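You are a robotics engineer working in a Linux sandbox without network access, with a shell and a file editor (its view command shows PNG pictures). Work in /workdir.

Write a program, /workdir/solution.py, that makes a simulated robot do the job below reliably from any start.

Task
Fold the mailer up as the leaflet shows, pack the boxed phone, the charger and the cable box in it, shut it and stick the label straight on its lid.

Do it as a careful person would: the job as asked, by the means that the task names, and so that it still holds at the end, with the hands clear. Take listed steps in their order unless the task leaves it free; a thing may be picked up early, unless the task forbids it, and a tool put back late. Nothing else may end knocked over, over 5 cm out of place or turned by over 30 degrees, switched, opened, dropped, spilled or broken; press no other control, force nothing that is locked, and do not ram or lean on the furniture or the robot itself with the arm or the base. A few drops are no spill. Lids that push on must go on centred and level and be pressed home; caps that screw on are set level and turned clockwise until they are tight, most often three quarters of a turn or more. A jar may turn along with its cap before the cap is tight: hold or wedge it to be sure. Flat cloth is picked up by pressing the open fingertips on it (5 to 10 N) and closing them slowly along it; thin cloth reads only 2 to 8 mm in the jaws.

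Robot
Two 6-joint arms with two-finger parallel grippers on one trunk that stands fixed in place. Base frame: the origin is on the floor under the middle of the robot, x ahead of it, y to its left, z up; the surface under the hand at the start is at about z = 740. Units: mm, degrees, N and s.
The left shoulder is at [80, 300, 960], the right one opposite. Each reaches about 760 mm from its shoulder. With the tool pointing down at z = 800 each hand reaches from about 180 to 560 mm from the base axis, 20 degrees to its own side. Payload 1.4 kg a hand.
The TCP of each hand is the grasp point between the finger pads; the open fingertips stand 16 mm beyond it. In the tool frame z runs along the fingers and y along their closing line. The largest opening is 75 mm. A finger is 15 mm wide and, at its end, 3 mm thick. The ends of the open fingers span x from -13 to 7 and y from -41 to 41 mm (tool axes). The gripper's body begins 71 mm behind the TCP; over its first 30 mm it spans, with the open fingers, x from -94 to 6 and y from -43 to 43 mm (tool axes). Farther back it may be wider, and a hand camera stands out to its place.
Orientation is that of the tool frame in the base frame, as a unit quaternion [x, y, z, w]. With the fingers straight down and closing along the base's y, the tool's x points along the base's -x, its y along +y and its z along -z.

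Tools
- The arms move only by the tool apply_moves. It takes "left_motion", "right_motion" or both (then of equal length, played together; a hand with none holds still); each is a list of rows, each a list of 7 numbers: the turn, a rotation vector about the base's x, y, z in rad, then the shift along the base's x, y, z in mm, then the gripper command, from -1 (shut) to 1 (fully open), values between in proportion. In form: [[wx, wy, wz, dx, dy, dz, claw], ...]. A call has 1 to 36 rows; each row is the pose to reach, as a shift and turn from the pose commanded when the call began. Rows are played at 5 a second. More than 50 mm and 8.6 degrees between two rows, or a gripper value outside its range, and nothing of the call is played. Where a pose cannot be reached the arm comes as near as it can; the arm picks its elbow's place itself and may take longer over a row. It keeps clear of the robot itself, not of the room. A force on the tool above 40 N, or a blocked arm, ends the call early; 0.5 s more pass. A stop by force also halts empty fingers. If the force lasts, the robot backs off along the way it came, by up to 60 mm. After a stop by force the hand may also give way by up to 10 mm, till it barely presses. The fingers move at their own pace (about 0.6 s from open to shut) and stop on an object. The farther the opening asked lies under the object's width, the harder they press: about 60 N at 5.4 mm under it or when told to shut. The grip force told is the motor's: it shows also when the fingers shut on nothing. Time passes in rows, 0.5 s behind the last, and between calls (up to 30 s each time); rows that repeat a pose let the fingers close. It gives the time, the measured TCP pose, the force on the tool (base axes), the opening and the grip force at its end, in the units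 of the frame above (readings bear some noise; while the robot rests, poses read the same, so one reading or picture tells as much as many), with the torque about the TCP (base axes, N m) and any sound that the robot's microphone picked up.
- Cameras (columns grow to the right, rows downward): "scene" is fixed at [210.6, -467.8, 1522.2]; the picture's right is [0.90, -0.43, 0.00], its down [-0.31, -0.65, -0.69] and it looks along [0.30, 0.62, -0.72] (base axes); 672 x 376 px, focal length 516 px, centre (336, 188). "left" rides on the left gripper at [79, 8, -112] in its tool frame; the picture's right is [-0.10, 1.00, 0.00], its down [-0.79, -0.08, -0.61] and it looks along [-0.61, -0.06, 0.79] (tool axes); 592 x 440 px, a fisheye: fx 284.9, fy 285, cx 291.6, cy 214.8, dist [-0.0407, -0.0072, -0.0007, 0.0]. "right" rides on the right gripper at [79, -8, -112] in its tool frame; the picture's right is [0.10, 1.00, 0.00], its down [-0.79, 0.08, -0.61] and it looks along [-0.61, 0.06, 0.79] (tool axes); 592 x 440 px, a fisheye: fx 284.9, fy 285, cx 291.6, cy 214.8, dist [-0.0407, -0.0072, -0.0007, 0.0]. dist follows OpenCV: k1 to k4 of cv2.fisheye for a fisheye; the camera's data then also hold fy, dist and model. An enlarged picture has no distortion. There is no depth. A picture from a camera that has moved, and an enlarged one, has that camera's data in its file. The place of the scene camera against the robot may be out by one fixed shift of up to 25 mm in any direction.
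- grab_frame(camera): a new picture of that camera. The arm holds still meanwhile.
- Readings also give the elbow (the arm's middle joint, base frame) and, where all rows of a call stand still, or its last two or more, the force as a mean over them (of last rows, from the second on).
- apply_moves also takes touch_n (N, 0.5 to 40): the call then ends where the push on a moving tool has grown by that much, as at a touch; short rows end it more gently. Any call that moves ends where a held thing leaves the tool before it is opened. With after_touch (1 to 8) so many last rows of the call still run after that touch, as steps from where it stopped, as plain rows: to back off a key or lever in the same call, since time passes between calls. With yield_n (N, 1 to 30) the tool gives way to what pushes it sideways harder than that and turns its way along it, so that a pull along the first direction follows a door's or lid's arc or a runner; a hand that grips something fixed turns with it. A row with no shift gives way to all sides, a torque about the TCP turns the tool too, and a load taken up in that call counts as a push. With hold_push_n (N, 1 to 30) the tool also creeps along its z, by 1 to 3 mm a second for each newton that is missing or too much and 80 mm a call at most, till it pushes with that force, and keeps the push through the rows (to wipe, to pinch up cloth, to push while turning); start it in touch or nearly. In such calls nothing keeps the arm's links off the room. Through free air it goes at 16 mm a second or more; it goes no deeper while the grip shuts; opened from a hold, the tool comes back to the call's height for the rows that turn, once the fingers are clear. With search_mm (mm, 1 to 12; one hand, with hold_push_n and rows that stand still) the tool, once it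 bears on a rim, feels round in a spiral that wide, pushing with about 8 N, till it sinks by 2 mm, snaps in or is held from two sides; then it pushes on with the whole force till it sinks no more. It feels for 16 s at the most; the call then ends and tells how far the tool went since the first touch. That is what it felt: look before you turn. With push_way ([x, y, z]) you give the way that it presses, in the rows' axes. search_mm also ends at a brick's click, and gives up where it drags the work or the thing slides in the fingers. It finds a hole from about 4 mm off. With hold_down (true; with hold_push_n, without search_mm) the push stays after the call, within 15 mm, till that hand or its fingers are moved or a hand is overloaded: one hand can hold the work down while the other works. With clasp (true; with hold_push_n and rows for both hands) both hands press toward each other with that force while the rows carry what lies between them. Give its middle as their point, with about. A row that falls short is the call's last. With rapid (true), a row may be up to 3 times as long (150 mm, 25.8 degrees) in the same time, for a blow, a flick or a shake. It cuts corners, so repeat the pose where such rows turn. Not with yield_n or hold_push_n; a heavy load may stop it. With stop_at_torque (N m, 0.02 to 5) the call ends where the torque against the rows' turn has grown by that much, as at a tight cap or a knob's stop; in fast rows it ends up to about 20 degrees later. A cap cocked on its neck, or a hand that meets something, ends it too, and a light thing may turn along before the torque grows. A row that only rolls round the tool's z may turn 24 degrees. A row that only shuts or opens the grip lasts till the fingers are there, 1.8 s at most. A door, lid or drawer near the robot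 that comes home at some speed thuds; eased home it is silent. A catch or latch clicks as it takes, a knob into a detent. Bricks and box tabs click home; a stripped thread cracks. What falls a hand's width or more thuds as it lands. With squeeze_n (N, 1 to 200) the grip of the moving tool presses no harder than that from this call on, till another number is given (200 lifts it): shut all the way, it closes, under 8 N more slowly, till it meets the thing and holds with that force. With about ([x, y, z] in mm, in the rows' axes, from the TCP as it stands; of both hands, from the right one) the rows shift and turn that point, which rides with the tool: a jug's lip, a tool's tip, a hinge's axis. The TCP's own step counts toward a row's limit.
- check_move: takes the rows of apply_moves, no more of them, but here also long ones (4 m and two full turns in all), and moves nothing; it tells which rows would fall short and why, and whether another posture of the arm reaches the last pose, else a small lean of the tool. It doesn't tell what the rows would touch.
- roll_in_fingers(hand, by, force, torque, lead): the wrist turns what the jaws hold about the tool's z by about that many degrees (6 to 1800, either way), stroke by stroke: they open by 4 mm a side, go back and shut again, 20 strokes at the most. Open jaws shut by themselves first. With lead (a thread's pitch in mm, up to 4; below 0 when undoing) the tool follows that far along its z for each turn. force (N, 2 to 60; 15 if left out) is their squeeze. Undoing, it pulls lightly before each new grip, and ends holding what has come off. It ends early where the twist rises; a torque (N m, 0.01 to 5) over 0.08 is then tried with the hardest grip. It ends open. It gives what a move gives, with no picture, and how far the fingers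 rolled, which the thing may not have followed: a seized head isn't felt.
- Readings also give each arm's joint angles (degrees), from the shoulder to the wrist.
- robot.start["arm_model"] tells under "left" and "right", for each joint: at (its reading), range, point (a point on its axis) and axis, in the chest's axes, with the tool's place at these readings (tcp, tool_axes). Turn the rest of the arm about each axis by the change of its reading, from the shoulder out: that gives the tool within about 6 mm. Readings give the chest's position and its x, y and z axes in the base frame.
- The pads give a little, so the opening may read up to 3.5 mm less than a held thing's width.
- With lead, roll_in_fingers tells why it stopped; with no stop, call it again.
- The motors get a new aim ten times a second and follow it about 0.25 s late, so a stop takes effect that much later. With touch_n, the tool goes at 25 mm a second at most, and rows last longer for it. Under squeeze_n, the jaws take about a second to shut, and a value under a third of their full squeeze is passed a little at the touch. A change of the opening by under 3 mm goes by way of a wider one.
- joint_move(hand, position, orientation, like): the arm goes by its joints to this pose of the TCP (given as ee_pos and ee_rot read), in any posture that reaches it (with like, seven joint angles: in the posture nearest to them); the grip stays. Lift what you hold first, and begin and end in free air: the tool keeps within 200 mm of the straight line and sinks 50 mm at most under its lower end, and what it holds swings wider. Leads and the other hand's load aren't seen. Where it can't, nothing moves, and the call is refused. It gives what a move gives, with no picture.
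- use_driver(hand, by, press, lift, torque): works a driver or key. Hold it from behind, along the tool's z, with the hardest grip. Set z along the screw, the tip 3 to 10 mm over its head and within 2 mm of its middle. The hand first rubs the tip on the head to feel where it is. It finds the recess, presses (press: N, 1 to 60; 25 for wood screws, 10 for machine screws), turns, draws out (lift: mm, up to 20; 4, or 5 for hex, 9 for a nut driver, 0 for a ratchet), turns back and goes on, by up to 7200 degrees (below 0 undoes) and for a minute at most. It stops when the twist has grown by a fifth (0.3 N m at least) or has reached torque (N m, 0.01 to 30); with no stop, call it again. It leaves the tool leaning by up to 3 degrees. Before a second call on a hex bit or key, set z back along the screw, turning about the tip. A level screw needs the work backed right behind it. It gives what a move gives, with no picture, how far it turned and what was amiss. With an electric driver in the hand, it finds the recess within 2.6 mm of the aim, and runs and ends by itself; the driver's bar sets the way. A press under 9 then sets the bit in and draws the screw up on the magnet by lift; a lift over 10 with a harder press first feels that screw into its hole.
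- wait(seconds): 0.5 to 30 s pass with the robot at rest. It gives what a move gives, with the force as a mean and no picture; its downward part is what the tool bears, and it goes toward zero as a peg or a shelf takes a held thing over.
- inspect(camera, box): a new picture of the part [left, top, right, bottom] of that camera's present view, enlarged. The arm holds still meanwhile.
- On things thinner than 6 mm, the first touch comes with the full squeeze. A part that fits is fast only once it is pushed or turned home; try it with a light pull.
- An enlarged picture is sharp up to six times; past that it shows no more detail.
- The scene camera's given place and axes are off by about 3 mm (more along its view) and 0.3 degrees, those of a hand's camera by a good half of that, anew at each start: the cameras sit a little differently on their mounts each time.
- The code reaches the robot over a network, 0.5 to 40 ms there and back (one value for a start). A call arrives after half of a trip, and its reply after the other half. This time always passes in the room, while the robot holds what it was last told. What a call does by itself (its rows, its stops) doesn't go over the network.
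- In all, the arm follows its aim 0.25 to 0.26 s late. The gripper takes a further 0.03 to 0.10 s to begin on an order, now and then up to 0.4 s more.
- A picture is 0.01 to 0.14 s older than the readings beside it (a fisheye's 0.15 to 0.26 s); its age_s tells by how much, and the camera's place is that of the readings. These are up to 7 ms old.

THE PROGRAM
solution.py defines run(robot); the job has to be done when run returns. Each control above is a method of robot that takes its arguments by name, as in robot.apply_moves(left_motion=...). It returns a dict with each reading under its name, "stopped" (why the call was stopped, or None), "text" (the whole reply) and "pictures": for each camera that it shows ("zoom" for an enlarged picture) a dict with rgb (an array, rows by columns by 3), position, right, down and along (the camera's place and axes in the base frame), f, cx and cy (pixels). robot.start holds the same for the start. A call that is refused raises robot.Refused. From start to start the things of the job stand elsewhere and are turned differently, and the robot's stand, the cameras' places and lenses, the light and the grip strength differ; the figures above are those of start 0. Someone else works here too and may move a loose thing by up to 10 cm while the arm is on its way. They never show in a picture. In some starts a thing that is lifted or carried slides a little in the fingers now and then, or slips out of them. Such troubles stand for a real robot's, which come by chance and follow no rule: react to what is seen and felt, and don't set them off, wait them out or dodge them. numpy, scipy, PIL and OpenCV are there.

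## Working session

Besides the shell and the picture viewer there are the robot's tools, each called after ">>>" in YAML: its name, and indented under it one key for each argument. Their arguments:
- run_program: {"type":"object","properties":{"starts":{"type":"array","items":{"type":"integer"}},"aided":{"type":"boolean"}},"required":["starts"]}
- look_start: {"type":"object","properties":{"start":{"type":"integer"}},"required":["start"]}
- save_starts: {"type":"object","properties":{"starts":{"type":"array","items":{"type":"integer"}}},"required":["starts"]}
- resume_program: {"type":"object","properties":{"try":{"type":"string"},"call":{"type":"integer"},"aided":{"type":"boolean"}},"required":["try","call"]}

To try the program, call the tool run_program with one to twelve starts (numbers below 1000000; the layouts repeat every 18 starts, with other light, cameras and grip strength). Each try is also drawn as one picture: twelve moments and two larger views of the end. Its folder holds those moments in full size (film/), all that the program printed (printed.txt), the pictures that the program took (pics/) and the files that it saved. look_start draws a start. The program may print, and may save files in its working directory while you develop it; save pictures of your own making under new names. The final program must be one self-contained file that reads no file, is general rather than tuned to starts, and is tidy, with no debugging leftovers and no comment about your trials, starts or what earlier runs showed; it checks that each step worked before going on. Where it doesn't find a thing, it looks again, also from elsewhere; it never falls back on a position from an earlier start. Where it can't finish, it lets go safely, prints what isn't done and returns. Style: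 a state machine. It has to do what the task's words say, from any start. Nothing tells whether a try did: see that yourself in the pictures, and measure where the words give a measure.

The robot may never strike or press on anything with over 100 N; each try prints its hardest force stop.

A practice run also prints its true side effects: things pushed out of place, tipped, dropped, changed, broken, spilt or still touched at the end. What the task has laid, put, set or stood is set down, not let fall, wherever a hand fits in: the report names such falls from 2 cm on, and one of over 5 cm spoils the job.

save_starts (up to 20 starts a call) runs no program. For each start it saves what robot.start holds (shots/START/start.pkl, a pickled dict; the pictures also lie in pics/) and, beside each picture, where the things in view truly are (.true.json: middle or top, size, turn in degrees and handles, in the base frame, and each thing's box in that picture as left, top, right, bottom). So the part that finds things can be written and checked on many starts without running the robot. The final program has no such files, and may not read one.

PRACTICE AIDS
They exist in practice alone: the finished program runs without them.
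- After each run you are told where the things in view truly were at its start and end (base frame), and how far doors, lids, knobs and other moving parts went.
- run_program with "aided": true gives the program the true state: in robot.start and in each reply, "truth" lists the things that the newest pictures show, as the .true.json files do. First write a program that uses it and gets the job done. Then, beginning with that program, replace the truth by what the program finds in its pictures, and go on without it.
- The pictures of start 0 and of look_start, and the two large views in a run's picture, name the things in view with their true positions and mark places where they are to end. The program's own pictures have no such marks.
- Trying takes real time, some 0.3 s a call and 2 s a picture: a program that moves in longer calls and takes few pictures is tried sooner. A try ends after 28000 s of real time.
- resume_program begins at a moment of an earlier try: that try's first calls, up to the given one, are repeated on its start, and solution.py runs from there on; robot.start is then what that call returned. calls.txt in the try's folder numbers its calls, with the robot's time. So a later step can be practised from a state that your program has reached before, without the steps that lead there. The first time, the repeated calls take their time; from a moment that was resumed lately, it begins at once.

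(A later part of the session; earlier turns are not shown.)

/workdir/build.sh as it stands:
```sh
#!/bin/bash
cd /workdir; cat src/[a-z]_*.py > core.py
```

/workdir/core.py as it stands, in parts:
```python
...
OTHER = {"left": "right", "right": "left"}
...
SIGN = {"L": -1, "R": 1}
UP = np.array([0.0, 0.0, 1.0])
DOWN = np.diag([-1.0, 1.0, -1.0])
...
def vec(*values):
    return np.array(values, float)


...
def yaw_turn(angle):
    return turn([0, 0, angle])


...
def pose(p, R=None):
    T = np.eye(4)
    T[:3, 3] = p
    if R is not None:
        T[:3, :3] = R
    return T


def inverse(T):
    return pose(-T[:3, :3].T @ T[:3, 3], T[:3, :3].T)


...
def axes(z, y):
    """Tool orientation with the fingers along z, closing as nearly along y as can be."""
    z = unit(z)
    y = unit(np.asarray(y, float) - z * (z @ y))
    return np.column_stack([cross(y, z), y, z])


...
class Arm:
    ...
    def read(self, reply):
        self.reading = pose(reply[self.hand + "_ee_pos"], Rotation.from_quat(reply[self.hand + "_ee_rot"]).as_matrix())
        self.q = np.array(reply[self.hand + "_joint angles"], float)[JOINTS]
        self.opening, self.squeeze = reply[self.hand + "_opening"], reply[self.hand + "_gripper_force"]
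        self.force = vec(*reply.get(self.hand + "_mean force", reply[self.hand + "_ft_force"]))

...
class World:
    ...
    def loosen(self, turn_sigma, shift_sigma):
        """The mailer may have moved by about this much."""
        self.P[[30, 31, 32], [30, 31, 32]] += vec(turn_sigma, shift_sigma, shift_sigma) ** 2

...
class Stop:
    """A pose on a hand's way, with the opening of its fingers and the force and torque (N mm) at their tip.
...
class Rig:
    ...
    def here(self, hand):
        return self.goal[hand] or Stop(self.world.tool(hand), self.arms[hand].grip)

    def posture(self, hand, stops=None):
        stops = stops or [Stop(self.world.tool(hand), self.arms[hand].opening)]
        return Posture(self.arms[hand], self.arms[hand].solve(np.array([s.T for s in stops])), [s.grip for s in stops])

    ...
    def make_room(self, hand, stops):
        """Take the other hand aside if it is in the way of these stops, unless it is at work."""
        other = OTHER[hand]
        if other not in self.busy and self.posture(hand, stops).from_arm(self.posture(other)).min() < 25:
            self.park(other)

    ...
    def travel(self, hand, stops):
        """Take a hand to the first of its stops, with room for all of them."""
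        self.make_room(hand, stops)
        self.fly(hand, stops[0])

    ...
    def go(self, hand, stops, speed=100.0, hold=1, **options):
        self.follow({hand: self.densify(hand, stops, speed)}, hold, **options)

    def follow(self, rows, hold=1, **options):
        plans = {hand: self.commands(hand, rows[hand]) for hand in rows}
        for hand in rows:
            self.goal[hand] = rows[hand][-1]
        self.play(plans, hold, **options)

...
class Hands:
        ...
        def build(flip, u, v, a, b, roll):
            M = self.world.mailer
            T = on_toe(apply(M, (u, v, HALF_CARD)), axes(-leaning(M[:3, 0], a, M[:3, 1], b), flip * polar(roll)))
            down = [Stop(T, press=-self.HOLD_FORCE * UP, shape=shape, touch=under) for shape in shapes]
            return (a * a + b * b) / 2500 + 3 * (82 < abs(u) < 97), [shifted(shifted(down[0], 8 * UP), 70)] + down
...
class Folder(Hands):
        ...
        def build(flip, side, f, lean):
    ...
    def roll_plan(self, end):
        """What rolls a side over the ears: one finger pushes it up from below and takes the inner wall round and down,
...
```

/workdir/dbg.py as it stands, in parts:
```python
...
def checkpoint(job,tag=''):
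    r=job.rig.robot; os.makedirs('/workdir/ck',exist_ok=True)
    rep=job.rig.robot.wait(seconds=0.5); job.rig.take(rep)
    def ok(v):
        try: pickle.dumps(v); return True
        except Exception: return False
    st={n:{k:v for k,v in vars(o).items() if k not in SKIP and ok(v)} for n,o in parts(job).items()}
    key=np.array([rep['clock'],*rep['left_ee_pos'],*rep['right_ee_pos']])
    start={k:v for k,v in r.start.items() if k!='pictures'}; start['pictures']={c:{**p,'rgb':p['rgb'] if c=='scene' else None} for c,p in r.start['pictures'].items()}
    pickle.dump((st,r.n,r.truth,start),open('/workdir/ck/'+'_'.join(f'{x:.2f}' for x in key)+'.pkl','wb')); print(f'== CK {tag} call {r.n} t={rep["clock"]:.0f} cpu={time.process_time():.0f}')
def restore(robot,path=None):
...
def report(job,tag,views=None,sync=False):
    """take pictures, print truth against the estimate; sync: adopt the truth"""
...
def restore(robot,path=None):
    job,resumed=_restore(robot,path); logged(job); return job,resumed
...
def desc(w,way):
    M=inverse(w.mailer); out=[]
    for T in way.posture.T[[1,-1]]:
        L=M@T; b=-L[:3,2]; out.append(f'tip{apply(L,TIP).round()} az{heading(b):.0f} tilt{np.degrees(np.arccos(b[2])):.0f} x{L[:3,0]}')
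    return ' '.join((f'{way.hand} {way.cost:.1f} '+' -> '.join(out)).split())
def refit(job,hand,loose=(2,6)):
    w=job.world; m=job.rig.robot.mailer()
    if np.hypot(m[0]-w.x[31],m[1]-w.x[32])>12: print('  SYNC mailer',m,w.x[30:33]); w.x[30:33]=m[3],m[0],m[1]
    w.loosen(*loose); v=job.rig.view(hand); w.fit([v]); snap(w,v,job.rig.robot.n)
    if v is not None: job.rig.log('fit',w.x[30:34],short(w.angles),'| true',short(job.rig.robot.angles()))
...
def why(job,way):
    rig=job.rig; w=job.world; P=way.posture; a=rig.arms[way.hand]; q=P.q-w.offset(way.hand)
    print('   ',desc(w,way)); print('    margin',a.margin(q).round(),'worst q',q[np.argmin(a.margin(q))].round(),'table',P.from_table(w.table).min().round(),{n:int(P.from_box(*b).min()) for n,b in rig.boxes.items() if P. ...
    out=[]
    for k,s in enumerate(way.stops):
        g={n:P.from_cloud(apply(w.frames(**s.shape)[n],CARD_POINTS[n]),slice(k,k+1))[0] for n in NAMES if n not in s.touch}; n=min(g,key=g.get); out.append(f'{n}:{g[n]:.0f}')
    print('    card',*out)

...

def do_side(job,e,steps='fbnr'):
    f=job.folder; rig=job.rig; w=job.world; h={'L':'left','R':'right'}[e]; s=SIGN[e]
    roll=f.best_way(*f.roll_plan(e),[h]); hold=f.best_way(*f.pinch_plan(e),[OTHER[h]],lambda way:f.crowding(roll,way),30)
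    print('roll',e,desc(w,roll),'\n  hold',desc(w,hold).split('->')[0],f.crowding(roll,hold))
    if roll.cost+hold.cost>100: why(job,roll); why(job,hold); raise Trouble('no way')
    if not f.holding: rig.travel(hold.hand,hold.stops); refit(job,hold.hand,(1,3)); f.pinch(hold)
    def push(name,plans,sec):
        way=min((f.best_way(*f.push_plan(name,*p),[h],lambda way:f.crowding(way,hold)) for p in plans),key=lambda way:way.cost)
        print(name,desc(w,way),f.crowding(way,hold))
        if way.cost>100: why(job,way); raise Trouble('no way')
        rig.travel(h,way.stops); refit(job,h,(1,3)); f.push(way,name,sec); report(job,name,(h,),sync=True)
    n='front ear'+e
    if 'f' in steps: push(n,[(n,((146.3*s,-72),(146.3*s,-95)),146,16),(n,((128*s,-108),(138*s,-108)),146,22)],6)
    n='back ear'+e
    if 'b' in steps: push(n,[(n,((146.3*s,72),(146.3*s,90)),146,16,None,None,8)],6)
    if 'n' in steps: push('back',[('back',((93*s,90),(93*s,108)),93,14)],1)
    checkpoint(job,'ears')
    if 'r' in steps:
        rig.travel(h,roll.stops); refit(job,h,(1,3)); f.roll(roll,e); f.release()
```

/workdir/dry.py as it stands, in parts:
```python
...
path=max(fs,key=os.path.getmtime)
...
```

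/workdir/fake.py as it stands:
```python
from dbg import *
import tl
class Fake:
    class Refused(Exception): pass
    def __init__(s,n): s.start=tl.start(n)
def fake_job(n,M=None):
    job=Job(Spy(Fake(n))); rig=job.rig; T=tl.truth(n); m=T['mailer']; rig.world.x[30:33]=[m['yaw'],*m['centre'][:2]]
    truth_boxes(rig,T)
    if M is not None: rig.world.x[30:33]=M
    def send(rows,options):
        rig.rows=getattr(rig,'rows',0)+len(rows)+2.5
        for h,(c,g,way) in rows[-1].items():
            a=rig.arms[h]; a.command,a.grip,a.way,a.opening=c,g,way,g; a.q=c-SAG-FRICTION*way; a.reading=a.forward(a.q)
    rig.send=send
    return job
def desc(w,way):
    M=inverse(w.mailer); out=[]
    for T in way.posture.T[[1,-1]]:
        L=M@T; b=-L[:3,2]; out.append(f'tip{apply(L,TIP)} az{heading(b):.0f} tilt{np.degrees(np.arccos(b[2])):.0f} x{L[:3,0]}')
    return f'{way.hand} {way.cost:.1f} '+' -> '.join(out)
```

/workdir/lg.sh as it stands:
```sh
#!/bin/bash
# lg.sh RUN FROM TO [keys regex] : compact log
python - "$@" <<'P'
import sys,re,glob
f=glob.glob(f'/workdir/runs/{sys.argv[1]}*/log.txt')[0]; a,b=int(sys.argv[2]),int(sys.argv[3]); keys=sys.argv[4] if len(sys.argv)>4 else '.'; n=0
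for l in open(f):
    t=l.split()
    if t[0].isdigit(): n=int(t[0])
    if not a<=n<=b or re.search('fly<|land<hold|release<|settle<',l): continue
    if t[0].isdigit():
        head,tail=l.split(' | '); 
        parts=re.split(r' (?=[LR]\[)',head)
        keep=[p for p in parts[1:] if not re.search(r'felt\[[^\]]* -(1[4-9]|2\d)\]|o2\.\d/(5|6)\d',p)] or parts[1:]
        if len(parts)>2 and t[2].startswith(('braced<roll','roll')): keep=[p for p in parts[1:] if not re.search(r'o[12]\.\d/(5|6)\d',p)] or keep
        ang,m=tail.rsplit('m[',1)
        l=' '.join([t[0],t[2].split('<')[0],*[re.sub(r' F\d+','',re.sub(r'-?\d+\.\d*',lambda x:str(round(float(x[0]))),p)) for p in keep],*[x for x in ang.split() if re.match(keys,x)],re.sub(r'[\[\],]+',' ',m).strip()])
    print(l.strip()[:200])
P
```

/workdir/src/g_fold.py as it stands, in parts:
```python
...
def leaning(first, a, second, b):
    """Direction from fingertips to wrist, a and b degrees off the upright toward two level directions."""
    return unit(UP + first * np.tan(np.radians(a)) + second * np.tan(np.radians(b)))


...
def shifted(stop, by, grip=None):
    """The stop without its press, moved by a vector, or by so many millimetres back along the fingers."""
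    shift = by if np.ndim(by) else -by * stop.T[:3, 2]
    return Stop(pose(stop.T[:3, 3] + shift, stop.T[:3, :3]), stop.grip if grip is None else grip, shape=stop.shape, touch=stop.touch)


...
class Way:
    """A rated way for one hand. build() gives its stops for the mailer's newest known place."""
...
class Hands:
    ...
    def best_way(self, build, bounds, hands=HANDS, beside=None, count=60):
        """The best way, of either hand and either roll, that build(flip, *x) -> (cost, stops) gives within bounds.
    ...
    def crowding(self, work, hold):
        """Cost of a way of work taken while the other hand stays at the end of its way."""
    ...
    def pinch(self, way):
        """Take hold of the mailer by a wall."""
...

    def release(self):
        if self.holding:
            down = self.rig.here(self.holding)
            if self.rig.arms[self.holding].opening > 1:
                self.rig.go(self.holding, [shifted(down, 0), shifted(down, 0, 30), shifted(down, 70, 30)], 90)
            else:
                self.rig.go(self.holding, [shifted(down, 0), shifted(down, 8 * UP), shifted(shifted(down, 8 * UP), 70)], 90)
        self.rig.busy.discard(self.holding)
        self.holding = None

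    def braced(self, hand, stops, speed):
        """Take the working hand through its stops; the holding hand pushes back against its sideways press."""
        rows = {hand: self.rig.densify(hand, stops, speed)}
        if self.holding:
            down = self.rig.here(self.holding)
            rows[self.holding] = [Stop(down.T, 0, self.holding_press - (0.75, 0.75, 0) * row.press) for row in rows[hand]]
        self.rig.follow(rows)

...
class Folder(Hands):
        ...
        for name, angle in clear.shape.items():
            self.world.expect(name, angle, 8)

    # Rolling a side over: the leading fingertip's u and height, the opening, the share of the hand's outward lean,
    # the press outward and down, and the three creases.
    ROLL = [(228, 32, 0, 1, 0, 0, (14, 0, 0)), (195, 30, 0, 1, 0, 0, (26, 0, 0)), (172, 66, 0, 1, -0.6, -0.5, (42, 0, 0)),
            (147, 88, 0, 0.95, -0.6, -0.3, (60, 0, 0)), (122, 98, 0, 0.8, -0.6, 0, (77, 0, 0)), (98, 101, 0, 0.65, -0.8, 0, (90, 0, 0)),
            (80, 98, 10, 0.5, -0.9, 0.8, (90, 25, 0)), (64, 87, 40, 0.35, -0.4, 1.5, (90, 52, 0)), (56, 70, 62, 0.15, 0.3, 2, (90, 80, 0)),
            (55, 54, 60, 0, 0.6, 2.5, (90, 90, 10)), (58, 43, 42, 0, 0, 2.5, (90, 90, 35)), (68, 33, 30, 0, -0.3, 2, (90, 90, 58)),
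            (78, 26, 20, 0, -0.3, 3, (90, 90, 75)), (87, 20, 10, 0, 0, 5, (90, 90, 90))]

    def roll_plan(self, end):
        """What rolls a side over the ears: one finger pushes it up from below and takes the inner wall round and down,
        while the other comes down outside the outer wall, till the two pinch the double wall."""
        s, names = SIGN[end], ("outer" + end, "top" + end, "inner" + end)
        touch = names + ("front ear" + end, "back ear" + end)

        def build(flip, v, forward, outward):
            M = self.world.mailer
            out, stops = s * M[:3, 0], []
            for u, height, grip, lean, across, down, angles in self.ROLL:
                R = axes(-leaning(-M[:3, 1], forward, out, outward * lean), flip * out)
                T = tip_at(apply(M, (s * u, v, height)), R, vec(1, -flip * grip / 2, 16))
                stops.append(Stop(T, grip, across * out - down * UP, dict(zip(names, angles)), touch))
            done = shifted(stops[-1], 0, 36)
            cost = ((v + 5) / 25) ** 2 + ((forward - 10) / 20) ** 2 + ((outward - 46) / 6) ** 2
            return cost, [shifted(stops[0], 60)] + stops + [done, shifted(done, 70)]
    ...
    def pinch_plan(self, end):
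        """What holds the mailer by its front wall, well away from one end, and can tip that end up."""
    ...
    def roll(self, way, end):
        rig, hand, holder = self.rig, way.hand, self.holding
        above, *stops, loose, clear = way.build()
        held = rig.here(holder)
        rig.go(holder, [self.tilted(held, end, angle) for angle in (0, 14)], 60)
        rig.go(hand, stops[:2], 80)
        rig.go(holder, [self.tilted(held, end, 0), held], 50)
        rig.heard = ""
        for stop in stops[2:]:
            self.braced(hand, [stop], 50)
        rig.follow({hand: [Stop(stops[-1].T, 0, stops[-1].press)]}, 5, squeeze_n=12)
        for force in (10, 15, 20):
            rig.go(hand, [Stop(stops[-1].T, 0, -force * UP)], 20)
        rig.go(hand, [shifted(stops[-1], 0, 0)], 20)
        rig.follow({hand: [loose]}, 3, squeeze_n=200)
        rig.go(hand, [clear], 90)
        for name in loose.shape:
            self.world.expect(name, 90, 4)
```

```bash
cd /workdir && python - <<'E'
s=open('src/g_fold.py').read()
s=s.replace('''    def release(self):
''','''    def slide(self, yaw, x, y):
        """Slide the pinched mailer over the table to a new place."""
        rig, world, hand = self.rig, self.world, self.holding
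        held, before = rig.here(hand), world.mailer
        T = pose(vec(x, y, before[2, 3]), yaw_turn(yaw)) @ inverse(before) @ held.T
        rig.make_room(hand, [Stop(T)])
        rig.go(hand, [Stop(held.T), Stop(T), Stop(T, 0, held.press)], 90)
        world.x[30:33] = yaw, x, y
        world.loosen(2, 5)

    def release(self):
''')
open('src/g_fold.py','w').write(s)
s=open('dbg.py').read()
s=s.replace('''def do_side(job,e,steps='fbnr'):
    f=job.folder; rig=job.rig; w=job.world; h={'L':'left','R':'right'}[e]; s=SIGN[e]
''','''def do_side(job,e,steps='fbnr',to=None):
    f=job.folder; rig=job.rig; w=job.world; h={'L':'left','R':'right'}[e]; s=SIGN[e]
    if to:
        hold=f.best_way(*f.pinch_plan(e),[OTHER[h]],None,30); rig.travel(hold.hand,hold.stops); refit(job,hold.hand,(1,3)); f.pinch(hold); f.slide(*to)
''')
s=s.replace('''    print('roll',e,desc(w,roll),'\\n  hold',desc(w,hold).split('->')[0],f.crowding(roll,hold))
    if roll.cost+hold.cost>100: why(job,roll)''','''    if f.holding: hold=Way(f.holding,None,[rig.here(f.holding)],rig.posture(f.holding,[rig.here(f.holding)]*2),0)
    print('roll',e,desc(w,roll),'\\n  hold',desc(w,hold).split('->')[0],f.crowding(roll,hold))
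    if roll.cost+hold.cost>100: why(job,roll)''')
open('dbg.py','w').write(s)
E
./build.sh
cat > solution.py <<'E'
import sys; sys.path.insert(0,'/workdir')
from dbg import *
def run(robot):
    job,resumed=restore(robot); rig=job.rig; w=rig.world; f=job.folder; robot=rig.robot
    do_side(job,'R','fbr',(-90,365,70)); report(job,'roll',('scene','right'),sync=True); print(rig.heard)
    checkpoint(job,'right')
E
python dry.py 068_start10 181
```

```text
roll R right 0.8 tip[228. -6. 32.] az-27 tilt49 x[ 0. -0.9 -0.5] -> tip[ 92. -38. 82.] az-90 tilt27 x[ 0. -0.9 -0.5] 
  hold left 0.0 tip[-40. -59. 30.] az-172 tilt20 x[-0.9 0. -0.3]  303.3896259233361
front earR right 0.4 tip[120. -74. 36.] az-11 tilt55 x[ 0.6 -0. -0.8] -> tip[ 47. -25. 35.] az-11 tilt55 x[ 0.6 -0. -0.8] 0.3116078561618493
  SYNC mailer [378, 1, 741, -93, 0] [-90. 365.  70.]
front earR
back earR right 7.9 tip[152. 89. 18.] az-51 tilt45 x[ 0.1 -0.7 -0.7] -> tip[62. 33. 15.] az-51 tilt45 x[ 0.1 -0.7 -0.7] 0.0
back earR
roll

dry ok 5.775191398
```

```bash
cd /workdir && python - <<'E'
s=open('dbg.py').read()
s=s.replace('''        hold=f.best_way(*f.pinch_plan(e),[OTHER[h]],None,30); rig.travel(hold.hand,hold.stops); refit''','''        keep=w.x[30:33].copy(); w.x[30:33]=to; roll=f.best_way(*f.roll_plan(e),[h]); hold=f.best_way(*f.pinch_plan(e),[OTHER[h]],lambda way:f.crowding(roll,way),30); print(f.crowding(roll,hold)); w.x[30:33]=keep
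        rig.travel(hold.hand,hold.build()); refit''')
s=s.replace("    roll=f.best_way(*f.roll_plan(e),[h]); hold=f.best_way(*f.pinch_plan(e),[OTHER[h]],lambda way:f.crowding(roll,way),30)\n    if f.holding: hold=Way(f.holding,None,[rig.here(f.holding)],rig.posture(f.holding,[rig.here(f.holding)]*2),0)\n",
"""    if f.holding: hold=Way(f.holding,None,[rig.here(f.holding)],rig.posture(f.holding,[rig.here(f.holding)]*2),0); roll=f.best_way(*f.roll_plan(e),[h],lambda way:f.crowding(way,hold))
    else: roll=f.best_way(*f.roll_plan(e),[h]); hold=f.best_way(*f.pinch_plan(e),[OTHER[h]],lambda way:f.crowding(roll,way),30)
""")
open('dbg.py','w').write(s)
E
python dry.py 068_start10 181
```

```text
0.0003668394701011807
roll R right 0.8 tip[228. -8. 32.] az-27 tilt48 x[ 0. -0.9 -0.4] -> tip[ 92. -39. 83.] az-90 tilt26 x[ 0. -0.9 -0.4] 
  hold left 0.0 tip[-43. -59. 30.] az-175 tilt33 x[-0.8 0. -0.5]  0.0
front earR right 0.2 tip[115. -75. 35.] az-13 tilt52 x[ 0.6 0.2 -0.7] -> tip[ 54. -25. 35.] az-13 tilt52 x[ 0.6 0.2 -0.7] 0.0
  SYNC mailer [378, 1, 741, -93, 0] [-90. 365.  70.]
front earR
back earR right 132.9 tip[144. 89. 15.] az-22 tilt38 x[ 0.6 -0.5 -0.6] -> tip[59. 25. 11.] az-22 tilt38 x[ 0.6 -0.5 -0.6] 200.0
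    right 132.9 tip[144. 89. 15.] az-22 tilt38 x[ 0.6 -0.5 -0.6] -> tip[59. 25. 11.] az-22 tilt38 x[ 0.6 -0.5 -0.6]
    margin [44. 45. 45. 45. 46. 46. 47. 47. 47. 46. 46. 47. 48. 50. 52.] worst q [ 10.  30. 115.   9.  59. -34.] table 23.0 {'feeder': 7}
    card wingR:18 wingR:-9 wingR:-14 wingR:-6 wingR:-9 wingR:-5 wingR:2 wingR:1 wingR:3 wingR:6 wingR:8 wingR:7 front earR:4 wingR:1 lid:-3Traceback (most recent call last):
  File "/workdir/dry.py", line 27, in <module>
    import runpy; runpy.run_path('solution.py')['run'](None); print('dry ok',time.process_time())
                  ~~~~~~~~~~~~~~~~~~~~~~~~~~~~~~~~~~~~^^^^^^
  File "solution.py", line 5, in run
    do_side(job,'R','fbr',(-90,365,70)); report(job,'roll',('scene','right'),sync=True); print(rig.heard)
    ~~~~~~~^^^^^^^^^^^^^^^^^^^^^^^^^^^^
  File "/workdir/dbg.py", line 182, in do_side
    if 'b' in steps: push(n,[(n,((146.3*s,72),(146.3*s,90)),146,16,None,None,8)],6)
                     ~~~~^^^^^^^^^^^^^^^^^^^^^^^^^^^^^^^^^^^^^^^^^^^^^^^^^^^^^^^^^^
  File "/workdir/dbg.py", line 177, in push
    if way.cost>100: why(job,way); raise Trouble('no way')
                                   ^^^^^^^^^^^^^^^^^^^^^^^
core.Trouble: no way
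```

```bash
cd /workdir && sed -i 's/(-90,365,70)/(-90,365,105)/' solution.py && python dry.py 068_start10 181 | cut -c1-170
```

```text
0.00898832449837499
roll R right 0.6 tip[228. -4. 32.] az-24 tilt48 x[ 0. -0.9 -0.4] -> tip[ 92. -33. 84.] az-90 tilt24 x[ 0. -0.9 -0.4] 
  hold left 0.0 tip[-42. -59. 30.] az-175 tilt32 x[-0.8 0. -0.5]  0.0012186625923235207
front earR right 0.2 tip[113. -74. 35.] az-11 tilt53 x[ 0.6 0.2 -0.8] -> tip[ 55. -26. 35.] az-11 tilt53 x[ 0.6 0.2 -0.8] 0.0
  SYNC mailer [378, 1, 741, -93, 0] [-90. 365. 105.]
front earR
back earR right 116.5 tip[161. 96. 17.] az-53 tilt48 x[ 0.8 -0. -0.6] -> tip[61. 35. 15.] az-53 tilt48 x[ 0.8 -0. -0.6] 200.0
    right 116.5 tip[161. 96. 17.] az-53 tilt48 x[ 0.8 -0. -0.6] -> tip[61. 35. 15.] az-53 tilt48 x[ 0.8 -0. -0.6]
    margin [30. 36. 35. 32. 30. 28. 26. 26. 25. 25. 26. 28. 31. 33. 36.] worst q [ 31.  24. 150. -44.  87. -42.] table 25.0 {'feeder': 12}
    card wingR:37 wingR:10 wingR:10 outerR:20 outerR:14 outerR:14 outerR:15 outerR:16 outerR:18 front earR:15 front earR:7 front earR:-1 front earR:-5 front earR:-5 frontTraceback (most recent call last):
  File "/workdir/dry.py", line 27, in <module>
    import runpy; runpy.run_path('solution.py')['run'](None); print('dry ok',time.process_time())
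                  ~~~~~~~~~~~~~~~~~~~~~~~~~~~~~~~~~~~~^^^^^^
  File "solution.py", line 5, in run
    do_side(job,'R','fbr',(-90,365,105)); report(job,'roll',('scene','right'),sync=True); print(rig.heard)
    ~~~~~~~^^^^^^^^^^^^^^^^^^^^^^^^^^^^^
  File "/workdir/dbg.py", line 182, in do_side
    if 'b' in steps: push(n,[(n,((146.3*s,72),(146.3*s,90)),146,16,None,None,8)],6)
                     ~~~~^^^^^^^^^^^^^^^^^^^^^^^^^^^^^^^^^^^^^^^^^^^^^^^^^^^^^^^^^^
  File "/workdir/dbg.py", line 177, in push
    if way.cost>100: why(job,way); raise Trouble('no way')
                                   ^^^^^^^^^^^^^^^^^^^^^^^
core.Trouble: no way
```

```bash
cd /workdir && python - <<'E'
s=open('dbg.py').read()
a=s.index("    n='front ear'+e\n    if 'f' in steps"); b=s.index("    n='back ear'+e\n"); c=s.index("    if 'n' in steps")
s=s[:a]+s[b:c]+s[a:b]+s[c:]
s=s.replace("[h],lambda way:f.crowding(way,hold)) for p in plans)","[h],lambda way:f.crowding(way,hold),150) for p in plans)")
open('dbg.py','w').write(s)
E
sed -i 's/(-90,365,105)/(-90,365,90)/' solution.py && python dry.py 068_start10 181 | cut -c1-170
```

```text
0.008616201045999625
roll R right 0.7 tip[228. -10. 32.] az-26 tilt47 x[ 0. -0.9 -0.4] -> tip[ 92. -40. 83.] az-90 tilt25 x[ 0. -0.9 -0.4] 
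  hold left 0.0 tip[-44. -59. 30.] az-175 tilt32 x[-0.8 0. -0.5]  0.004484810000922654
back earR right 2.6 tip[150. 92. 20.] az-44 tilt51 x[-0.5 -0.8 -0.2] -> tip[61. 35. 17.] az-44 tilt51 x[-0.5 -0.8 -0.2] 0.0
  SYNC mailer [378, 1, 741, -93, 0] [-90. 365.  90.]
back earR
front earR right 0.2 tip[119. -74. 35.] az-11 tilt51 x[ 0.6 0. -0.8] -> tip[ 50. -25. 34.] az-11 tilt51 x[ 0.6 0. -0.8] 0.0
front earR
roll

dry ok 12.613635143
```

>>> resume_program:
  try: "068_start10"
  call: 181
  aided: true

```text
start 10: the program ran to its end; ended at 487 s after 70 calls; force stops 0; side effects: none; picture: runs/069_start10/film.png
truly, at the start (base frame, mm): mailer middle [359.0, -2.0, 741.0], turned -91.0 degrees; boxed phone middle [293.0, 288.0, 750.0], turned -84.0 degrees; mailer inside top [363.0, -2.0, 743.0], turned -91.0 degrees; charger middle [450.0, 286.0, 753.0], turned 91.0 degrees; cable box middle [505.0, 185.0, 749.0], turned 11.0 degrees; label middle [465.0, -295.0, 815.0], turned -103.0 degrees; mailer right outer wall middle [357.0, -128.0, 741.0], turned to -0.0 degrees (shut 90.0, open 0.0); mailer left inner wall middle [363.0, 190.0, 741.0], turned to 0.0 degrees (shut 90.0, open 0.0); mailer right front ear middle [272.0, -118.0, 741.0], turned to -0.0 degrees (shut 90.0, open 0.0); mailer right wall top middle [357.0, -160.0, 741.0], turned to 0.0 degrees (shut 90.0, open 0.0); mailer left wall top middle [362.0, 157.0, 741.0], turned to 0.0 degrees (shut 90.0, open 0.0); mailer front wall middle [273.0, 0.0, 741.0], turned to 0.0 degrees (shut 90.0, open 0.0); mailer right inner wall middle [356.0, -193.0, 741.0], turned to 0.0 degrees (shut 90.0, open 0.0); mailer left outer wall middle [362.0, 124.0, 741.0], turned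 to -0.0 degrees (shut 90.0, open 0.0); mailer left front ear middle [276.0, 118.0, 741.0], turned to -0.0 degrees (shut 90.0, open 0.0); mailer right back ear middle [443.0, -121.0, 741.0], turned to 0.0 degrees (shut 90.0, open 0.0)
truly, at the end (base frame, mm): mailer middle [367.0, 94.0, 741.0], turned -88.0 degrees; boxed phone middle [293.0, 288.0, 750.0], turned -84.0 degrees; mailer inside top [371.0, 95.0, 743.0], turned -88.0 degrees; charger middle [450.0, 286.0, 753.0], turned 91.0 degrees; cable box middle [505.0, 185.0, 749.0], turned 11.0 degrees; label middle [465.0, -295.0, 815.0], turned -103.0 degrees; mailer right inner wall middle [371.0, -9.0, 805.0], turned to 53.7 degrees (shut 90.0, open 0.0); mailer right front ear middle [337.0, 0.0, 771.0], turned to 88.2 degrees (shut 90.0, open 0.0); mailer left wall top middle [364.0, 188.0, 801.0], turned to 82.8 degrees (shut 90.0, open 0.0); mailer right wall top middle [372.0, -37.0, 791.0], turned to 53.0 degrees (shut 90.0, open 0.0); mailer left front ear middle [331.0, 186.0, 771.0], turned to 89.5 degrees (shut 90.0, open 0.0); mailer right outer wall middle [371.0, -20.0, 765.0], turned to 51.8 degrees (shut 90.0, open 0.0); mailer left inner wall middle [364.0, 184.0, 772.0], turned to 96.5 degrees (shut 90.0, open 0.0); mailer left outer wall middle [364.0, 191.0, 771.0], turned to 89.5 degrees (shut 90.0, open 0.0); mailer right back ear middle [405.0, 2.0, 771.0], turned to 88.9 degrees (shut 90.0, open 0.0); mailer front wall middle [309.0, 92.0, 771.0], turned to 87.3 degrees (shut 90.0, open 0.0)
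truly, parts that move: mailer right outer wall turns from 90 (shut) to 0 (open) degrees: -0 at the start, -0 to 90.5 on the way, 51.8 at the end; mailer left inner wall turns from 90 (shut) to 0 (open) degrees: 0 at the start, 0 to 108.9 on the way, 96.5 at the end; mailer right front ear turns from 90 (shut) to 0 (open) degrees: -0 at the start, -0.9 to 150.5 on the way, 88.2 at the end; mailer right wall top turns from 90 (shut) to 0 (open) degrees: 0 at the start, 0 to 96.4 on the way, 53 at the end; mailer left wall top turns from 90 (shut) to 0 (open) degrees: 0 at the start, 0 to 91.1 on the way, 82.8 at the end; mailer front wall turns from 90 (shut) to 0 (open) degrees: 0 at the start, 0 to 87.8 on the way, 87.3 at the end; mailer right inner wall turns from 90 (shut) to 0 (open) degrees: 0 at the start, 0 to 92.7 on the way, 53.7 at the end; mailer left outer wall turns from 90 (shut) to 0 (open) degrees: -0 at the start, -0 to 90.5 on the way, 89.5 at the end
0.008616201045999625
roll R right 0.7 tip[228. -10. 32.] az-26 tilt47 x[ 0. -0.9 -0.4] -> tip[ 92. -40. 83.] az-90 tilt25 x[ 0. -0.9 -0.4] 
  hold left 0.0 tip[-44. -59. 30.] az-175 tilt32 x[-0.8 0. -0.5]  0.003354985156680183
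back earR right 2.5 tip[149. 91. 17.] az-39 tilt45 x[-0.8 -0.6 0.2] -> tip[59. 33. 13.] az-39 tilt45 x[-0.8 -0.6 0.2] 0.0
back earR #205 true: feL=90 front=86 innerL=96 beR=90 topL=83 outerL=90 [363, 95, 742, -89, 0] L[-45.4 -67.3  29.1] R[136.3   4.4  58.2]
  mailer moved [-91.1 368.2  90.4]
front earR right 0.2 tip[119. -76. 35.] az-10 tilt50 x[ 0.7 0.2 -0.7] -> tip[ 51. -25. 35.] az-10 tilt50 x[ 0.7 0.2 -0.7] 0.0
front earR #222 true: feL=90 front=86 innerL=96 topL=83 feR=88 outerL=90 beL=90 beR=90 [365, 98, 741, -88, 0] L[-43.3 -59.3  28.8] R[145.5 -32.1  60.4]
  mailer moved [-90.5 360.7  94.4]
== CK ears call 223 t=446 cpu=14
roll #250 true: innerR=54 feR=88 topL=83 topR=53 feL=90 outerR=52 innerL=96 outerL=90 beR=89 front=87 beL=90 [367, 94, 741, -88, 0] L[-78.1 -57.1  92.1] R[ 89.6 -38.3  85.2]

== CK right call 251 t=487 cpu=14
```

```bash
cd /workdir && ./lg.sh 069 225 290 'outerR|topR|innerR' | tail -24 | cut -c1-150
```

```text
226 roll L[-58 -60 39] e[-8 -2 -4] felt[1 0 0] o2/59 368  107 -87  12
227 roll R[195 -9 30] e[0 1 0] felt[-1 1 0] 366  104 -88  12
228 roll L[-42 -59 29] e[-1 -1 -2] felt[0 0 -10] o2/59 innerR=9 topR=9 outerR=20 367  94 -88  0
229 braced R[172 -5 70] e[0 4 4] felt[-1 0 0] innerR=8 topR=9 outerR=40 367  94 -88  0
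230 braced R[147 -6 89] e[0 3 1] felt[-1 0 -1] innerR=6 topR=7 outerR=58 367  94 -88  0
231 braced R[121 -8 100] e[-1 2 2] felt[-1 0 -1] innerR=6 topR=6 outerR=74 367  94 -88  0
232 braced R[94 -8 105] e[-4 2 4] felt[0 0 0] innerR=5 topR=6 outerR=90 367  94 -88  0
233 braced R[85 -8 99] e[0 1 3] felt[-2 1 -3] o10/0 innerR=13 topR=19 outerR=90 367  94 -88  0
234 braced R[81 -8 86] e[-3 0 3] felt[0 0 -3] o40/0 innerR=14 topR=45 outerR=90 367  94 -88  0
235 braced R[82 -10 69] e[-5 -1 2] felt[1 1 -2] o62/0 topR=73 innerR=12 outerR=88 367  94 -88  0
236 braced R[82 -12 55] e[-3 -2 1] felt[1 1 -3] o60/0 topR=90 innerR=16 outerR=87 367  94 -88  0
237 braced R[80 -12 45] e[2 -2 2] felt[-1 1 -4] o42/0 topR=94 innerR=26 outerR=89 367  94 -88  0
238 braced R[85 -9 38] e[2 0 5] felt[-1 1 -5] o33/2 topR=96 innerR=44 outerR=88 367  94 -88  0
239 braced R[90 -8 36] e[2 1 10] felt[-2 2 -9] o19/16 topR=96 innerR=63 outerR=90 367  94 -88  0
240 braced R[92 -9 35] e[0 1 15] felt[-2 3 -12] o14/42 topR=77 innerR=91 outerR=90 368  94 -88  0
241 roll R[92 -9 35] e[0 1 15] felt[-2 3 -12] o14/14 topR=76 innerR=92 outerR=90 368  94 -88  0
242 roll R[92 -10 34] e[0 0 14] felt[-2 3 -17] o14/14 topR=76 innerR=92 outerR=90 368  95 -88  0
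243 roll R[92 -11 32] e[0 -1 12] felt[-2 3 -21] o14/15 topR=76 innerR=92 outerR=90 368  95 -88  0
244 roll R[95 -14 25 ] e[3 -4 5 ] felt[-2 2 -24] o15/16 topR=76 innerR=92 outerR=90 368  95 -88  0
245 roll R[92 -7 34] e[0 2 14] felt[-2 2 -6] o15/16 topR=76 innerR=93 outerR=90 368  95 -88  0
246 roll R[87 -7 23] e[-5 2 3] felt[0 0 -1] o36/0 innerR=76 outerR=88 topR=77 368  94 -88  0
247 roll R[89 -38 85] e[-3 2 2] felt[0 0 0] o36/0 innerR=54 topR=53 outerR=52 368  94 -88  0
```

```bash
cd /workdir
python - <<'E'
s=open('src/g_fold.py').read()
s=s.replace('''(58, 43, 42, 0, 0, 2.5, (90, 90, 35)), (68, 33, 30, 0, -0.3, 2, (90, 90, 58)),
            (78, 26, 20, 0, -0.3, 3, (90, 90, 75)), (87, 20, 10, 0, 0, 5, (90, 90, 90))]''','''(58, 42, 52, 0, 0.4, 2.5, (90, 90, 30)), (62, 29, 46, 0, 0.4, 2.5, (90, 90, 48)),
            (66, 16, 40, 0, 0.4, 2, (90, 90, 62)), (78, 17, 22, 0, 0, 0, (90, 90, 76)), (88, 21, 10, 0, 0, 0, (90, 90, 90))]''')
s=s.replace('''        for stop in stops[2:]:
            self.braced(hand, [stop], 50)
        rig.follow({hand: [Stop(stops[-1].T, 0, stops[-1].press)]}, 5, squeeze_n=12)
''','''        for stop in stops[2:-1]:
            self.braced(hand, [stop], 50)
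        rig.follow({hand: [shifted(stops[-1], 0, 0)]}, 5, squeeze_n=14)
''')
s=s.replace('''        for force in (10, 15, 20):
            rig.go(hand, [Stop(stops[-1].T, 0, -force * UP)], 20)
''','''        for force in (12, 17, 22, 27):
            rig.go(hand, [Stop(stops[-1].T, 0, -force * UP)], 20)
            if "click" in rig.heard:
                break
''')
open('src/g_fold.py','w').write(s)
E
./build.sh; sed -i "s/'fbr',(-90,365,90)/'r'/" solution.py && python dry.py 069_start10 223 | cut -c1-170
```

```text
roll R right 0.7 tip[228. -3. 32.] az-26 tilt49 x[ 0. -0.9 -0.5] -> tip[ 93. -34. 83.] az-90 tilt27 x[ 0. -0.9 -0.5] 
  hold left 0.0 tip[-39. -55. 31.] az-175 tilt32 x[-0.8 0. -0.5]  0.19319908625738844
roll

dry ok 3.184241857
```

>>> resume_program:
  try: "069_start10"
  call: 223
  aided: true

```text
start 10: the program ran to its end; ended at 491 s after 30 calls; force stops 0; side effects: none; picture: runs/070_start10/film.png
truly, at the start (base frame, mm): mailer middle [359.0, -2.0, 741.0], turned -91.0 degrees; boxed phone middle [293.0, 288.0, 750.0], turned -84.0 degrees; mailer inside top [363.0, -2.0, 743.0], turned -91.0 degrees; charger middle [450.0, 286.0, 753.0], turned 91.0 degrees; cable box middle [505.0, 185.0, 749.0], turned 11.0 degrees; label middle [465.0, -295.0, 815.0], turned -103.0 degrees; mailer right outer wall middle [357.0, -128.0, 741.0], turned to -0.0 degrees (shut 90.0, open 0.0); mailer left inner wall middle [363.0, 190.0, 741.0], turned to 0.0 degrees (shut 90.0, open 0.0); mailer right front ear middle [272.0, -118.0, 741.0], turned to -0.0 degrees (shut 90.0, open 0.0); mailer right wall top middle [357.0, -160.0, 741.0], turned to 0.0 degrees (shut 90.0, open 0.0); mailer left wall top middle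 [362.0, 157.0, 741.0], turned to 0.0 degrees (shut 90.0, open 0.0); mailer front wall middle [273.0, 0.0, 741.0], turned to 0.0 degrees (shut 90.0, open 0.0); mailer right inner wall middle [356.0, -193.0, 741.0], turned to 0.0 degrees (shut 90.0, open 0.0); mailer left outer wall middle [362.0, 124.0, 741.0], turned to -0.0 degrees (shut 90.0, open 0.0); mailer left front ear middle [276.0, 118.0, 741.0], turned to -0.0 degrees (shut 90.0, open 0.0); mailer right back ear middle [443.0, -121.0, 741.0], turned to 0.0 degrees (shut 90.0, open 0.0)
truly, at the end (base frame, mm): mailer middle [366.0, 95.0, 741.0], turned -88.0 degrees; boxed phone middle [293.0, 288.0, 750.0], turned -84.0 degrees; mailer inside top [370.0, 95.0, 743.0], turned -88.0 degrees; charger middle [450.0, 286.0, 753.0], turned 91.0 degrees; cable box middle [505.0, 185.0, 749.0], turned 11.0 degrees; label middle [465.0, -295.0, 815.0], turned -103.0 degrees; mailer right inner wall middle [370.0, -9.0, 801.0], turned to 64.5 degrees (shut 90.0, open 0.0); mailer right front ear middle [336.0, 0.0, 771.0], turned to 88.3 degrees (shut 90.0, open 0.0); mailer left wall top middle [362.0, 188.0, 801.0], turned to 82.8 degrees (shut 90.0, open 0.0); mailer right wall top middle [371.0, -37.0, 791.0], turned to 50.5 degrees (shut 90.0, open 0.0); mailer left front ear middle [329.0, 186.0, 771.0], turned to 89.5 degrees (shut 90.0, open 0.0); mailer right outer wall middle [371.0, -20.0, 765.0], turned to 51.5 degrees (shut 90.0, open 0.0); mailer left inner wall middle [362.0, 184.0, 772.0], turned to 96.5 degrees (shut 90.0, open 0.0); mailer left outer wall middle [362.0, 191.0, 771.0], turned to 89.5 degrees (shut 90.0, open 0.0); mailer right back ear middle [404.0, 2.0, 772.0], turned to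 87.4 degrees (shut 90.0, open 0.0); mailer front wall middle [307.0, 92.0, 771.0], turned to 87.0 degrees (shut 90.0, open 0.0)
truly, parts that move: mailer right outer wall turns from 90 (shut) to 0 (open) degrees: -0 at the start, -0 to 90.4 on the way, 51.5 at the end; mailer left inner wall turns from 90 (shut) to 0 (open) degrees: 0 at the start, 0 to 96.5 on the way, 96.5 at the end; mailer right front ear turns from 90 (shut) to 0 (open) degrees: -0 at the start, -0.6 to 150.5 on the way, 88.3 at the end; mailer right wall top turns from 90 (shut) to 0 (open) degrees: 0 at the start, 0 to 95.2 on the way, 50.5 at the end; mailer left wall top turns from 90 (shut) to 0 (open) degrees: 0 at the start, 0 to 82.8 on the way, 82.8 at the end; mailer front wall turns from 90 (shut) to 0 (open) degrees: 0 at the start, 0 to 87.1 on the way, 87 at the end; mailer right inner wall turns from 90 (shut) to 0 (open) degrees: 0 at the start, 0 to 110.1 on the way, 64.5 at the end; mailer left outer wall turns from 90 (shut) to 0 (open) degrees: -0 at the start, -0 to 89.5 on the way, 89.5 at the end
roll R right 0.7 tip[228. -3. 32.] az-26 tilt49 x[ 0. -0.9 -0.5] -> tip[ 93. -34. 83.] az-90 tilt27 x[ 0. -0.9 -0.5] 
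  hold left 0.0 tip[-39. -55. 31.] az-175 tilt32 x[-0.8 0. -0.5]  0.19319908625738844
== CK ears call 224 t=449 cpu=3
TEXT 246 ["right hand out of reach, approached as far as the arm can: row 2 (row 2: the arm would meet the robot's body; short by 5.0 mm and 1.0 degrees)"]
roll #252 true: innerR=64 feR=88 topL=83 topR=50 feL=90 outerR=52 innerL=96 outerL=90 beR=87 front=87 beL=90 [366, 95, 741, -88, 0] L[-76.6 -57.7  91.4] R[ 86.8 -29.3  87.4]

== CK right call 253 t=492 cpu=3
```

```bash
cd /workdir && ./lg.sh 070 225 290 'outerR|topR|innerR' | tail -16 | cut -c1-150
```

```text
234 braced R[84 -1 99 ] e[0 1 2] felt[-2 0 -2] o10/0 innerR=13 topR=20 outerR=90 368  94 -88  0
235 braced R[80 -1 86] e[-3 -1 3] felt[0 1 -3] o40/0 innerR=14 topR=45 outerR=90 368  94 -88  0
236 braced R[81 -3 69] e[-5 -1 2] felt[1 1 -3] o62/0 innerR=12 topR=73 outerR=88 368  94 -88  0
237 braced R[82 -5 55 ] e[-3 -2 1 ] felt[1 1 -3] o60/0 topR=90 innerR=16 outerR=87 368  94 -88  0
238 braced R[85 -6 41] e[1 -3 -1] felt[0 1 -3] o52/0 topR=94 innerR=31 outerR=88 368  94 -88  0
239 braced R[81 -4 29] e[-4 -1 0] felt[1 0 -2] o46/1 innerR=41 outerR=88 topR=95 368  94 -88  0
240 braced R[83 -3 18 ] e[-3 0 2 ] felt[1 0 -3] o40/0 innerR=52 outerR=89 topR=95 368  94 -88  0
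241 braced R[93 -2 18] e[4 0 1] felt[-1 0 -1] o14/9 innerR=104 outerR=90 topR=70 368  94 -88  0
242 roll R[96 -2 19] e[3 1 -2] felt[0 -1 1] o9/29 innerR=110 outerR=90 topR=70 368  95 -88  0
243 roll R[95 -4 17] e[2 -1 -4] felt[0 0 -10] o9/29 innerR=110 outerR=90 topR=70 368  94 -88  0
244 roll R[96 -5 16] e[3 -3 -5] felt[0 0 -15] o9/29 innerR=110 outerR=90 topR=70 368  94 -88  0
245 roll R[96 -6 15] e[2 -4 -6] felt[0 0 -20] o9/29 innerR=110 outerR=90 topR=70 368  94 -88  0
246 roll R[95 -7 14] e[2 -4 -7] felt[-1 0 -25] o9/29 innerR=110 outerR=90 topR=70 368  94 -88  0
247 roll R[96 0 20] e[3 2 -2] felt[0 0 1] o9/29 innerR=110 outerR=90 topR=70 368  94 -88  0
248 roll R[91 -2 21] e[-2 0 0] felt[0 0 0] o36/0 innerR=109 outerR=90 topR=70 368  94 -88  0
249 roll R[86 -29 87] e[-6 5 4] felt[0 0 -1] o36/0 topR=70 innerR=109 outerR=90 368  94 -88  0
```

```bash
cd /workdir
python - <<'E'
s=open('src/g_fold.py').read()
s=s.replace('''        rig.follow({hand: [shifted(stops[-1], 0, 0)]}, 5, squeeze_n=14)
''','''        rig.follow({hand: [shifted(stops[-1], 0, 6)]}, 2)
        rig.follow({hand: [shifted(stops[-1], 0, 17)]}, 1)
        rig.follow({hand: [shifted(stops[-1], 0, 0)]}, 5, squeeze_n=12)
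''')
open('src/g_fold.py','w').write(s)
E
./build.sh
```

```text
(no output)
```

>>> resume_program:
  try: "069_start10"
  call: 223
  aided: true

```text
start 10: the program ran to its end; ended at 494 s after 32 calls; force stops 0; side effects: none; picture: runs/071_start10/film.png
truly, at the start (base frame, mm): mailer middle [359.0, -2.0, 741.0], turned -91.0 degrees; boxed phone middle [293.0, 288.0, 750.0], turned -84.0 degrees; mailer inside top [363.0, -2.0, 743.0], turned -91.0 degrees; charger middle [450.0, 286.0, 753.0], turned 91.0 degrees; cable box middle [505.0, 185.0, 749.0], turned 11.0 degrees; label middle [465.0, -295.0, 815.0], turned -103.0 degrees; mailer right outer wall middle [357.0, -128.0, 741.0], turned to -0.0 degrees (shut 90.0, open 0.0); mailer left inner wall middle [363.0, 190.0, 741.0], turned to 0.0 degrees (shut 90.0, open 0.0); mailer right front ear middle [272.0, -118.0, 741.0], turned to -0.0 degrees (shut 90.0, open 0.0); mailer right wall top middle [357.0, -160.0, 741.0], turned to 0.0 degrees (shut 90.0, open 0.0); mailer left wall top middle [362.0, 157.0, 741.0], turned to 0.0 degrees (shut 90.0, open 0.0); mailer front wall middle [273.0, 0.0, 741.0], turned to 0.0 degrees (shut 90.0, open 0.0); mailer right inner wall middle [356.0, -193.0, 741.0], turned to 0.0 degrees (shut 90.0, open 0.0); mailer left outer wall middle [362.0, 124.0, 741.0], turned to -0.0 degrees (shut 90.0, open 0.0); mailer left front ear middle [276.0, 118.0, 741.0], turned to -0.0 degrees (shut 90.0, open 0.0); mailer right back ear middle [443.0, -121.0, 741.0], turned to 0.0 degrees (shut 90.0, open 0.0)
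truly, at the end (base frame, mm): mailer middle [366.0, 94.0, 741.0], turned -88.0 degrees; boxed phone middle [293.0, 288.0, 750.0], turned -84.0 degrees; mailer inside top [370.0, 95.0, 743.0], turned -88.0 degrees; charger middle [450.0, 286.0, 753.0], turned 91.0 degrees; cable box middle [505.0, 185.0, 749.0], turned 11.0 degrees; label middle [465.0, -295.0, 815.0], turned -103.0 degrees; mailer right inner wall middle [370.0, -9.0, 800.0], turned to 63.4 degrees (shut 90.0, open 0.0); mailer left wall top middle [363.0, 188.0, 801.0], turned to 82.7 degrees (shut 90.0, open 0.0); mailer right front ear middle [336.0, 0.0, 771.0], turned to 88.2 degrees (shut 90.0, open 0.0); mailer left front ear middle [330.0, 186.0, 771.0], turned to 89.5 degrees (shut 90.0, open 0.0); mailer right wall top middle [371.0, -38.0, 791.0], turned to 52.7 degrees (shut 90.0, open 0.0); mailer right outer wall middle [370.0, -20.0, 765.0], turned to 51.4 degrees (shut 90.0, open 0.0); mailer right back ear middle [404.0, 2.0, 772.0], turned to 89.1 degrees (shut 90.0, open 0.0); mailer left inner wall middle [363.0, 184.0, 772.0], turned to 96.5 degrees (shut 90.0, open 0.0); mailer left outer wall middle [363.0, 191.0, 771.0], turned to 89.5 degrees (shut 90.0, open 0.0); mailer right lid wing middle [454.0, -10.0, 853.0], turned to -0.8 degrees (shut 90.0, open 0.0)
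truly, parts that move: mailer right outer wall turns from 90 (shut) to 0 (open) degrees: -0 at the start, -0 to 90.4 on the way, 51.4 at the end; mailer left inner wall turns from 90 (shut) to 0 (open) degrees: 0 at the start, 0 to 96.5 on the way, 96.5 at the end; mailer right front ear turns from 90 (shut) to 0 (open) degrees: -0 at the start, -0 to 90.1 on the way, 88.2 at the end; mailer right wall top turns from 90 (shut) to 0 (open) degrees: 0 at the start, 0 to 95.1 on the way, 52.7 at the end; mailer left wall top turns from 90 (shut) to 0 (open) degrees: 0 at the start, 0 to 82.8 on the way, 82.7 at the end; mailer front wall turns from 90 (shut) to 0 (open) degrees: 0 at the start, 0 to 87.6 on the way, 86.7 at the end; mailer right inner wall turns from 90 (shut) to 0 (open) degrees: 0 at the start, 0 to 111.6 on the way, 63.4 at the end; mailer left outer wall turns from 90 (shut) to 0 (open) degrees: -0 at the start, -0 to 89.5 on the way, 89.5 at the end
roll R right 0.7 tip[228. -3. 32.] az-26 tilt49 x[ 0. -0.9 -0.5] -> tip[ 93. -34. 83.] az-90 tilt27 x[ 0. -0.9 -0.5] 
  hold left 0.0 tip[-39. -55. 31.] az-175 tilt32 x[-0.8 0. -0.5]  0.19319908625738844
== CK ears call 224 t=449 cpu=2
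TEXT 248 ["right hand out of reach, approached as far as the arm can: row 1 (row 1: the arm would meet the robot's body; short by 11.0 mm and 2.0 degrees)"]
roll #254 true: innerR=63 topL=83 feR=88 feL=90 topR=53 outerR=51 beR=89 innerL=96 outerL=90 front=87 [366, 94, 741, -88, 0] L[-76.5 -59.   92.1] R[ 75.6 -15.8  96. ]

== CK right call 255 t=494 cpu=3
```

```bash
cd /workdir && ./lg.sh 071 240 290 'outerR|topR|innerR' | tail -16 | cut -c1-150
```

```text
240 braced R[83 -3 18] e[-3 -1 2] felt[1 0 -3] o40/0 innerR=52 outerR=89 topR=95 368  94 -88  0
241 braced R[90 -3 18] e[1 0 1] felt[0 0 -1] o22/15 innerR=82 outerR=90 topR=83 368  94 -88  0
242 roll R[96 -1 19] e[3 2 -2] felt[0 -1 1] o9/33 innerR=112 outerR=90 topR=68 369  94 -88  0
243 roll R[92 -1 21] e[-1 2 0] felt[0 0 1] o17/1 innerR=99 outerR=89 topR=72 369  94 -88  0
244 roll R[92 -1 21] e[-1 2 0] felt[0 0 0] o14/9 innerR=103 outerR=90 topR=70 369  94 -88  0
245 roll R[92 -5 18] e[-1 -2 -3] felt[0 0 -11] o13/8 innerR=104 outerR=90 topR=70 369  94 -88  0
246 roll R[94 -7 16] e[1 -4 -5] felt[0 0 -15] o12/7 innerR=108 outerR=90 topR=69 369  94 -88  0
247 roll R[94 -8 14] e[1 -6 -8] felt[0 0 -19] o10/9 outerR=90 innerR=109 topR=69 369  94 -88  0
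248 roll R[94 -9 13] e[1 -6 -8] felt[0 0 -24] o10/9 outerR=90 innerR=109 topR=69 369  94 -88  0
249 roll R[95 -2 17] e[2 0 -4] felt[1 -1 2] o9/11 outerR=90 innerR=110 topR=70 369  94 -88  0
250 roll R[83 9 28] e[-10 11 7] felt[0 0 -1] o36/1 innerR=109 outerR=90 topR=70 369  94 -88  0
251 roll R[76 -15 96] e[-18 19 12] felt[1 -2 -2] o36/0 innerR=63 topR=53 outerR=52 369  94 -88  1
```

```bash
cd /workdir
python - <<'E'
s=open('src/g_fold.py').read()
a=s.index("        rig.follow({hand: [shifted(stops[-1], 0, 6)]}, 2)"); b=s.index("        rig.go(hand, [shifted(stops[-1], 0, 0)], 20)")
s=s[:a]+'''        rig.follow({hand: [shifted(stops[-1], 0, 0)]}, 4, squeeze_n=35)
        pressed = Stop(stops[-1].T, 0, -28 * UP)
        rig.go(hand, [pressed], 20)
        for squeeze in (26, 20, 16, 13, 10):
            if "click" not in rig.heard:
                rig.follow({hand: [pressed]}, 3, squeeze_n=squeeze)
'''+s[b:]
s=s.replace("R = axes(-leaning(-M[:3, 1], forward, out, outward * lean), flip * out)","R = axes(-leaning(-M[:3, 1], forward * (0.3 + 0.7 * lean), out, outward * lean), flip * out)")
open('src/g_fold.py','w').write(s)
E
./build.sh; python dry.py 069_start10 223 | cut -c1-170
```

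```text
roll R right 0.8 tip[228. -22. 32.] az-20 tilt48 x[ 0. -0.9 -0.4] -> tip[ 93. -29. 91.] az-90 tilt6 x[ 0. -1. -0.1] 
  hold left 0.0 tip[-39. -55. 31.] az-175 tilt32 x[-0.8 0. -0.5]  0.23722646127052194
roll

dry ok 2.233261979
```

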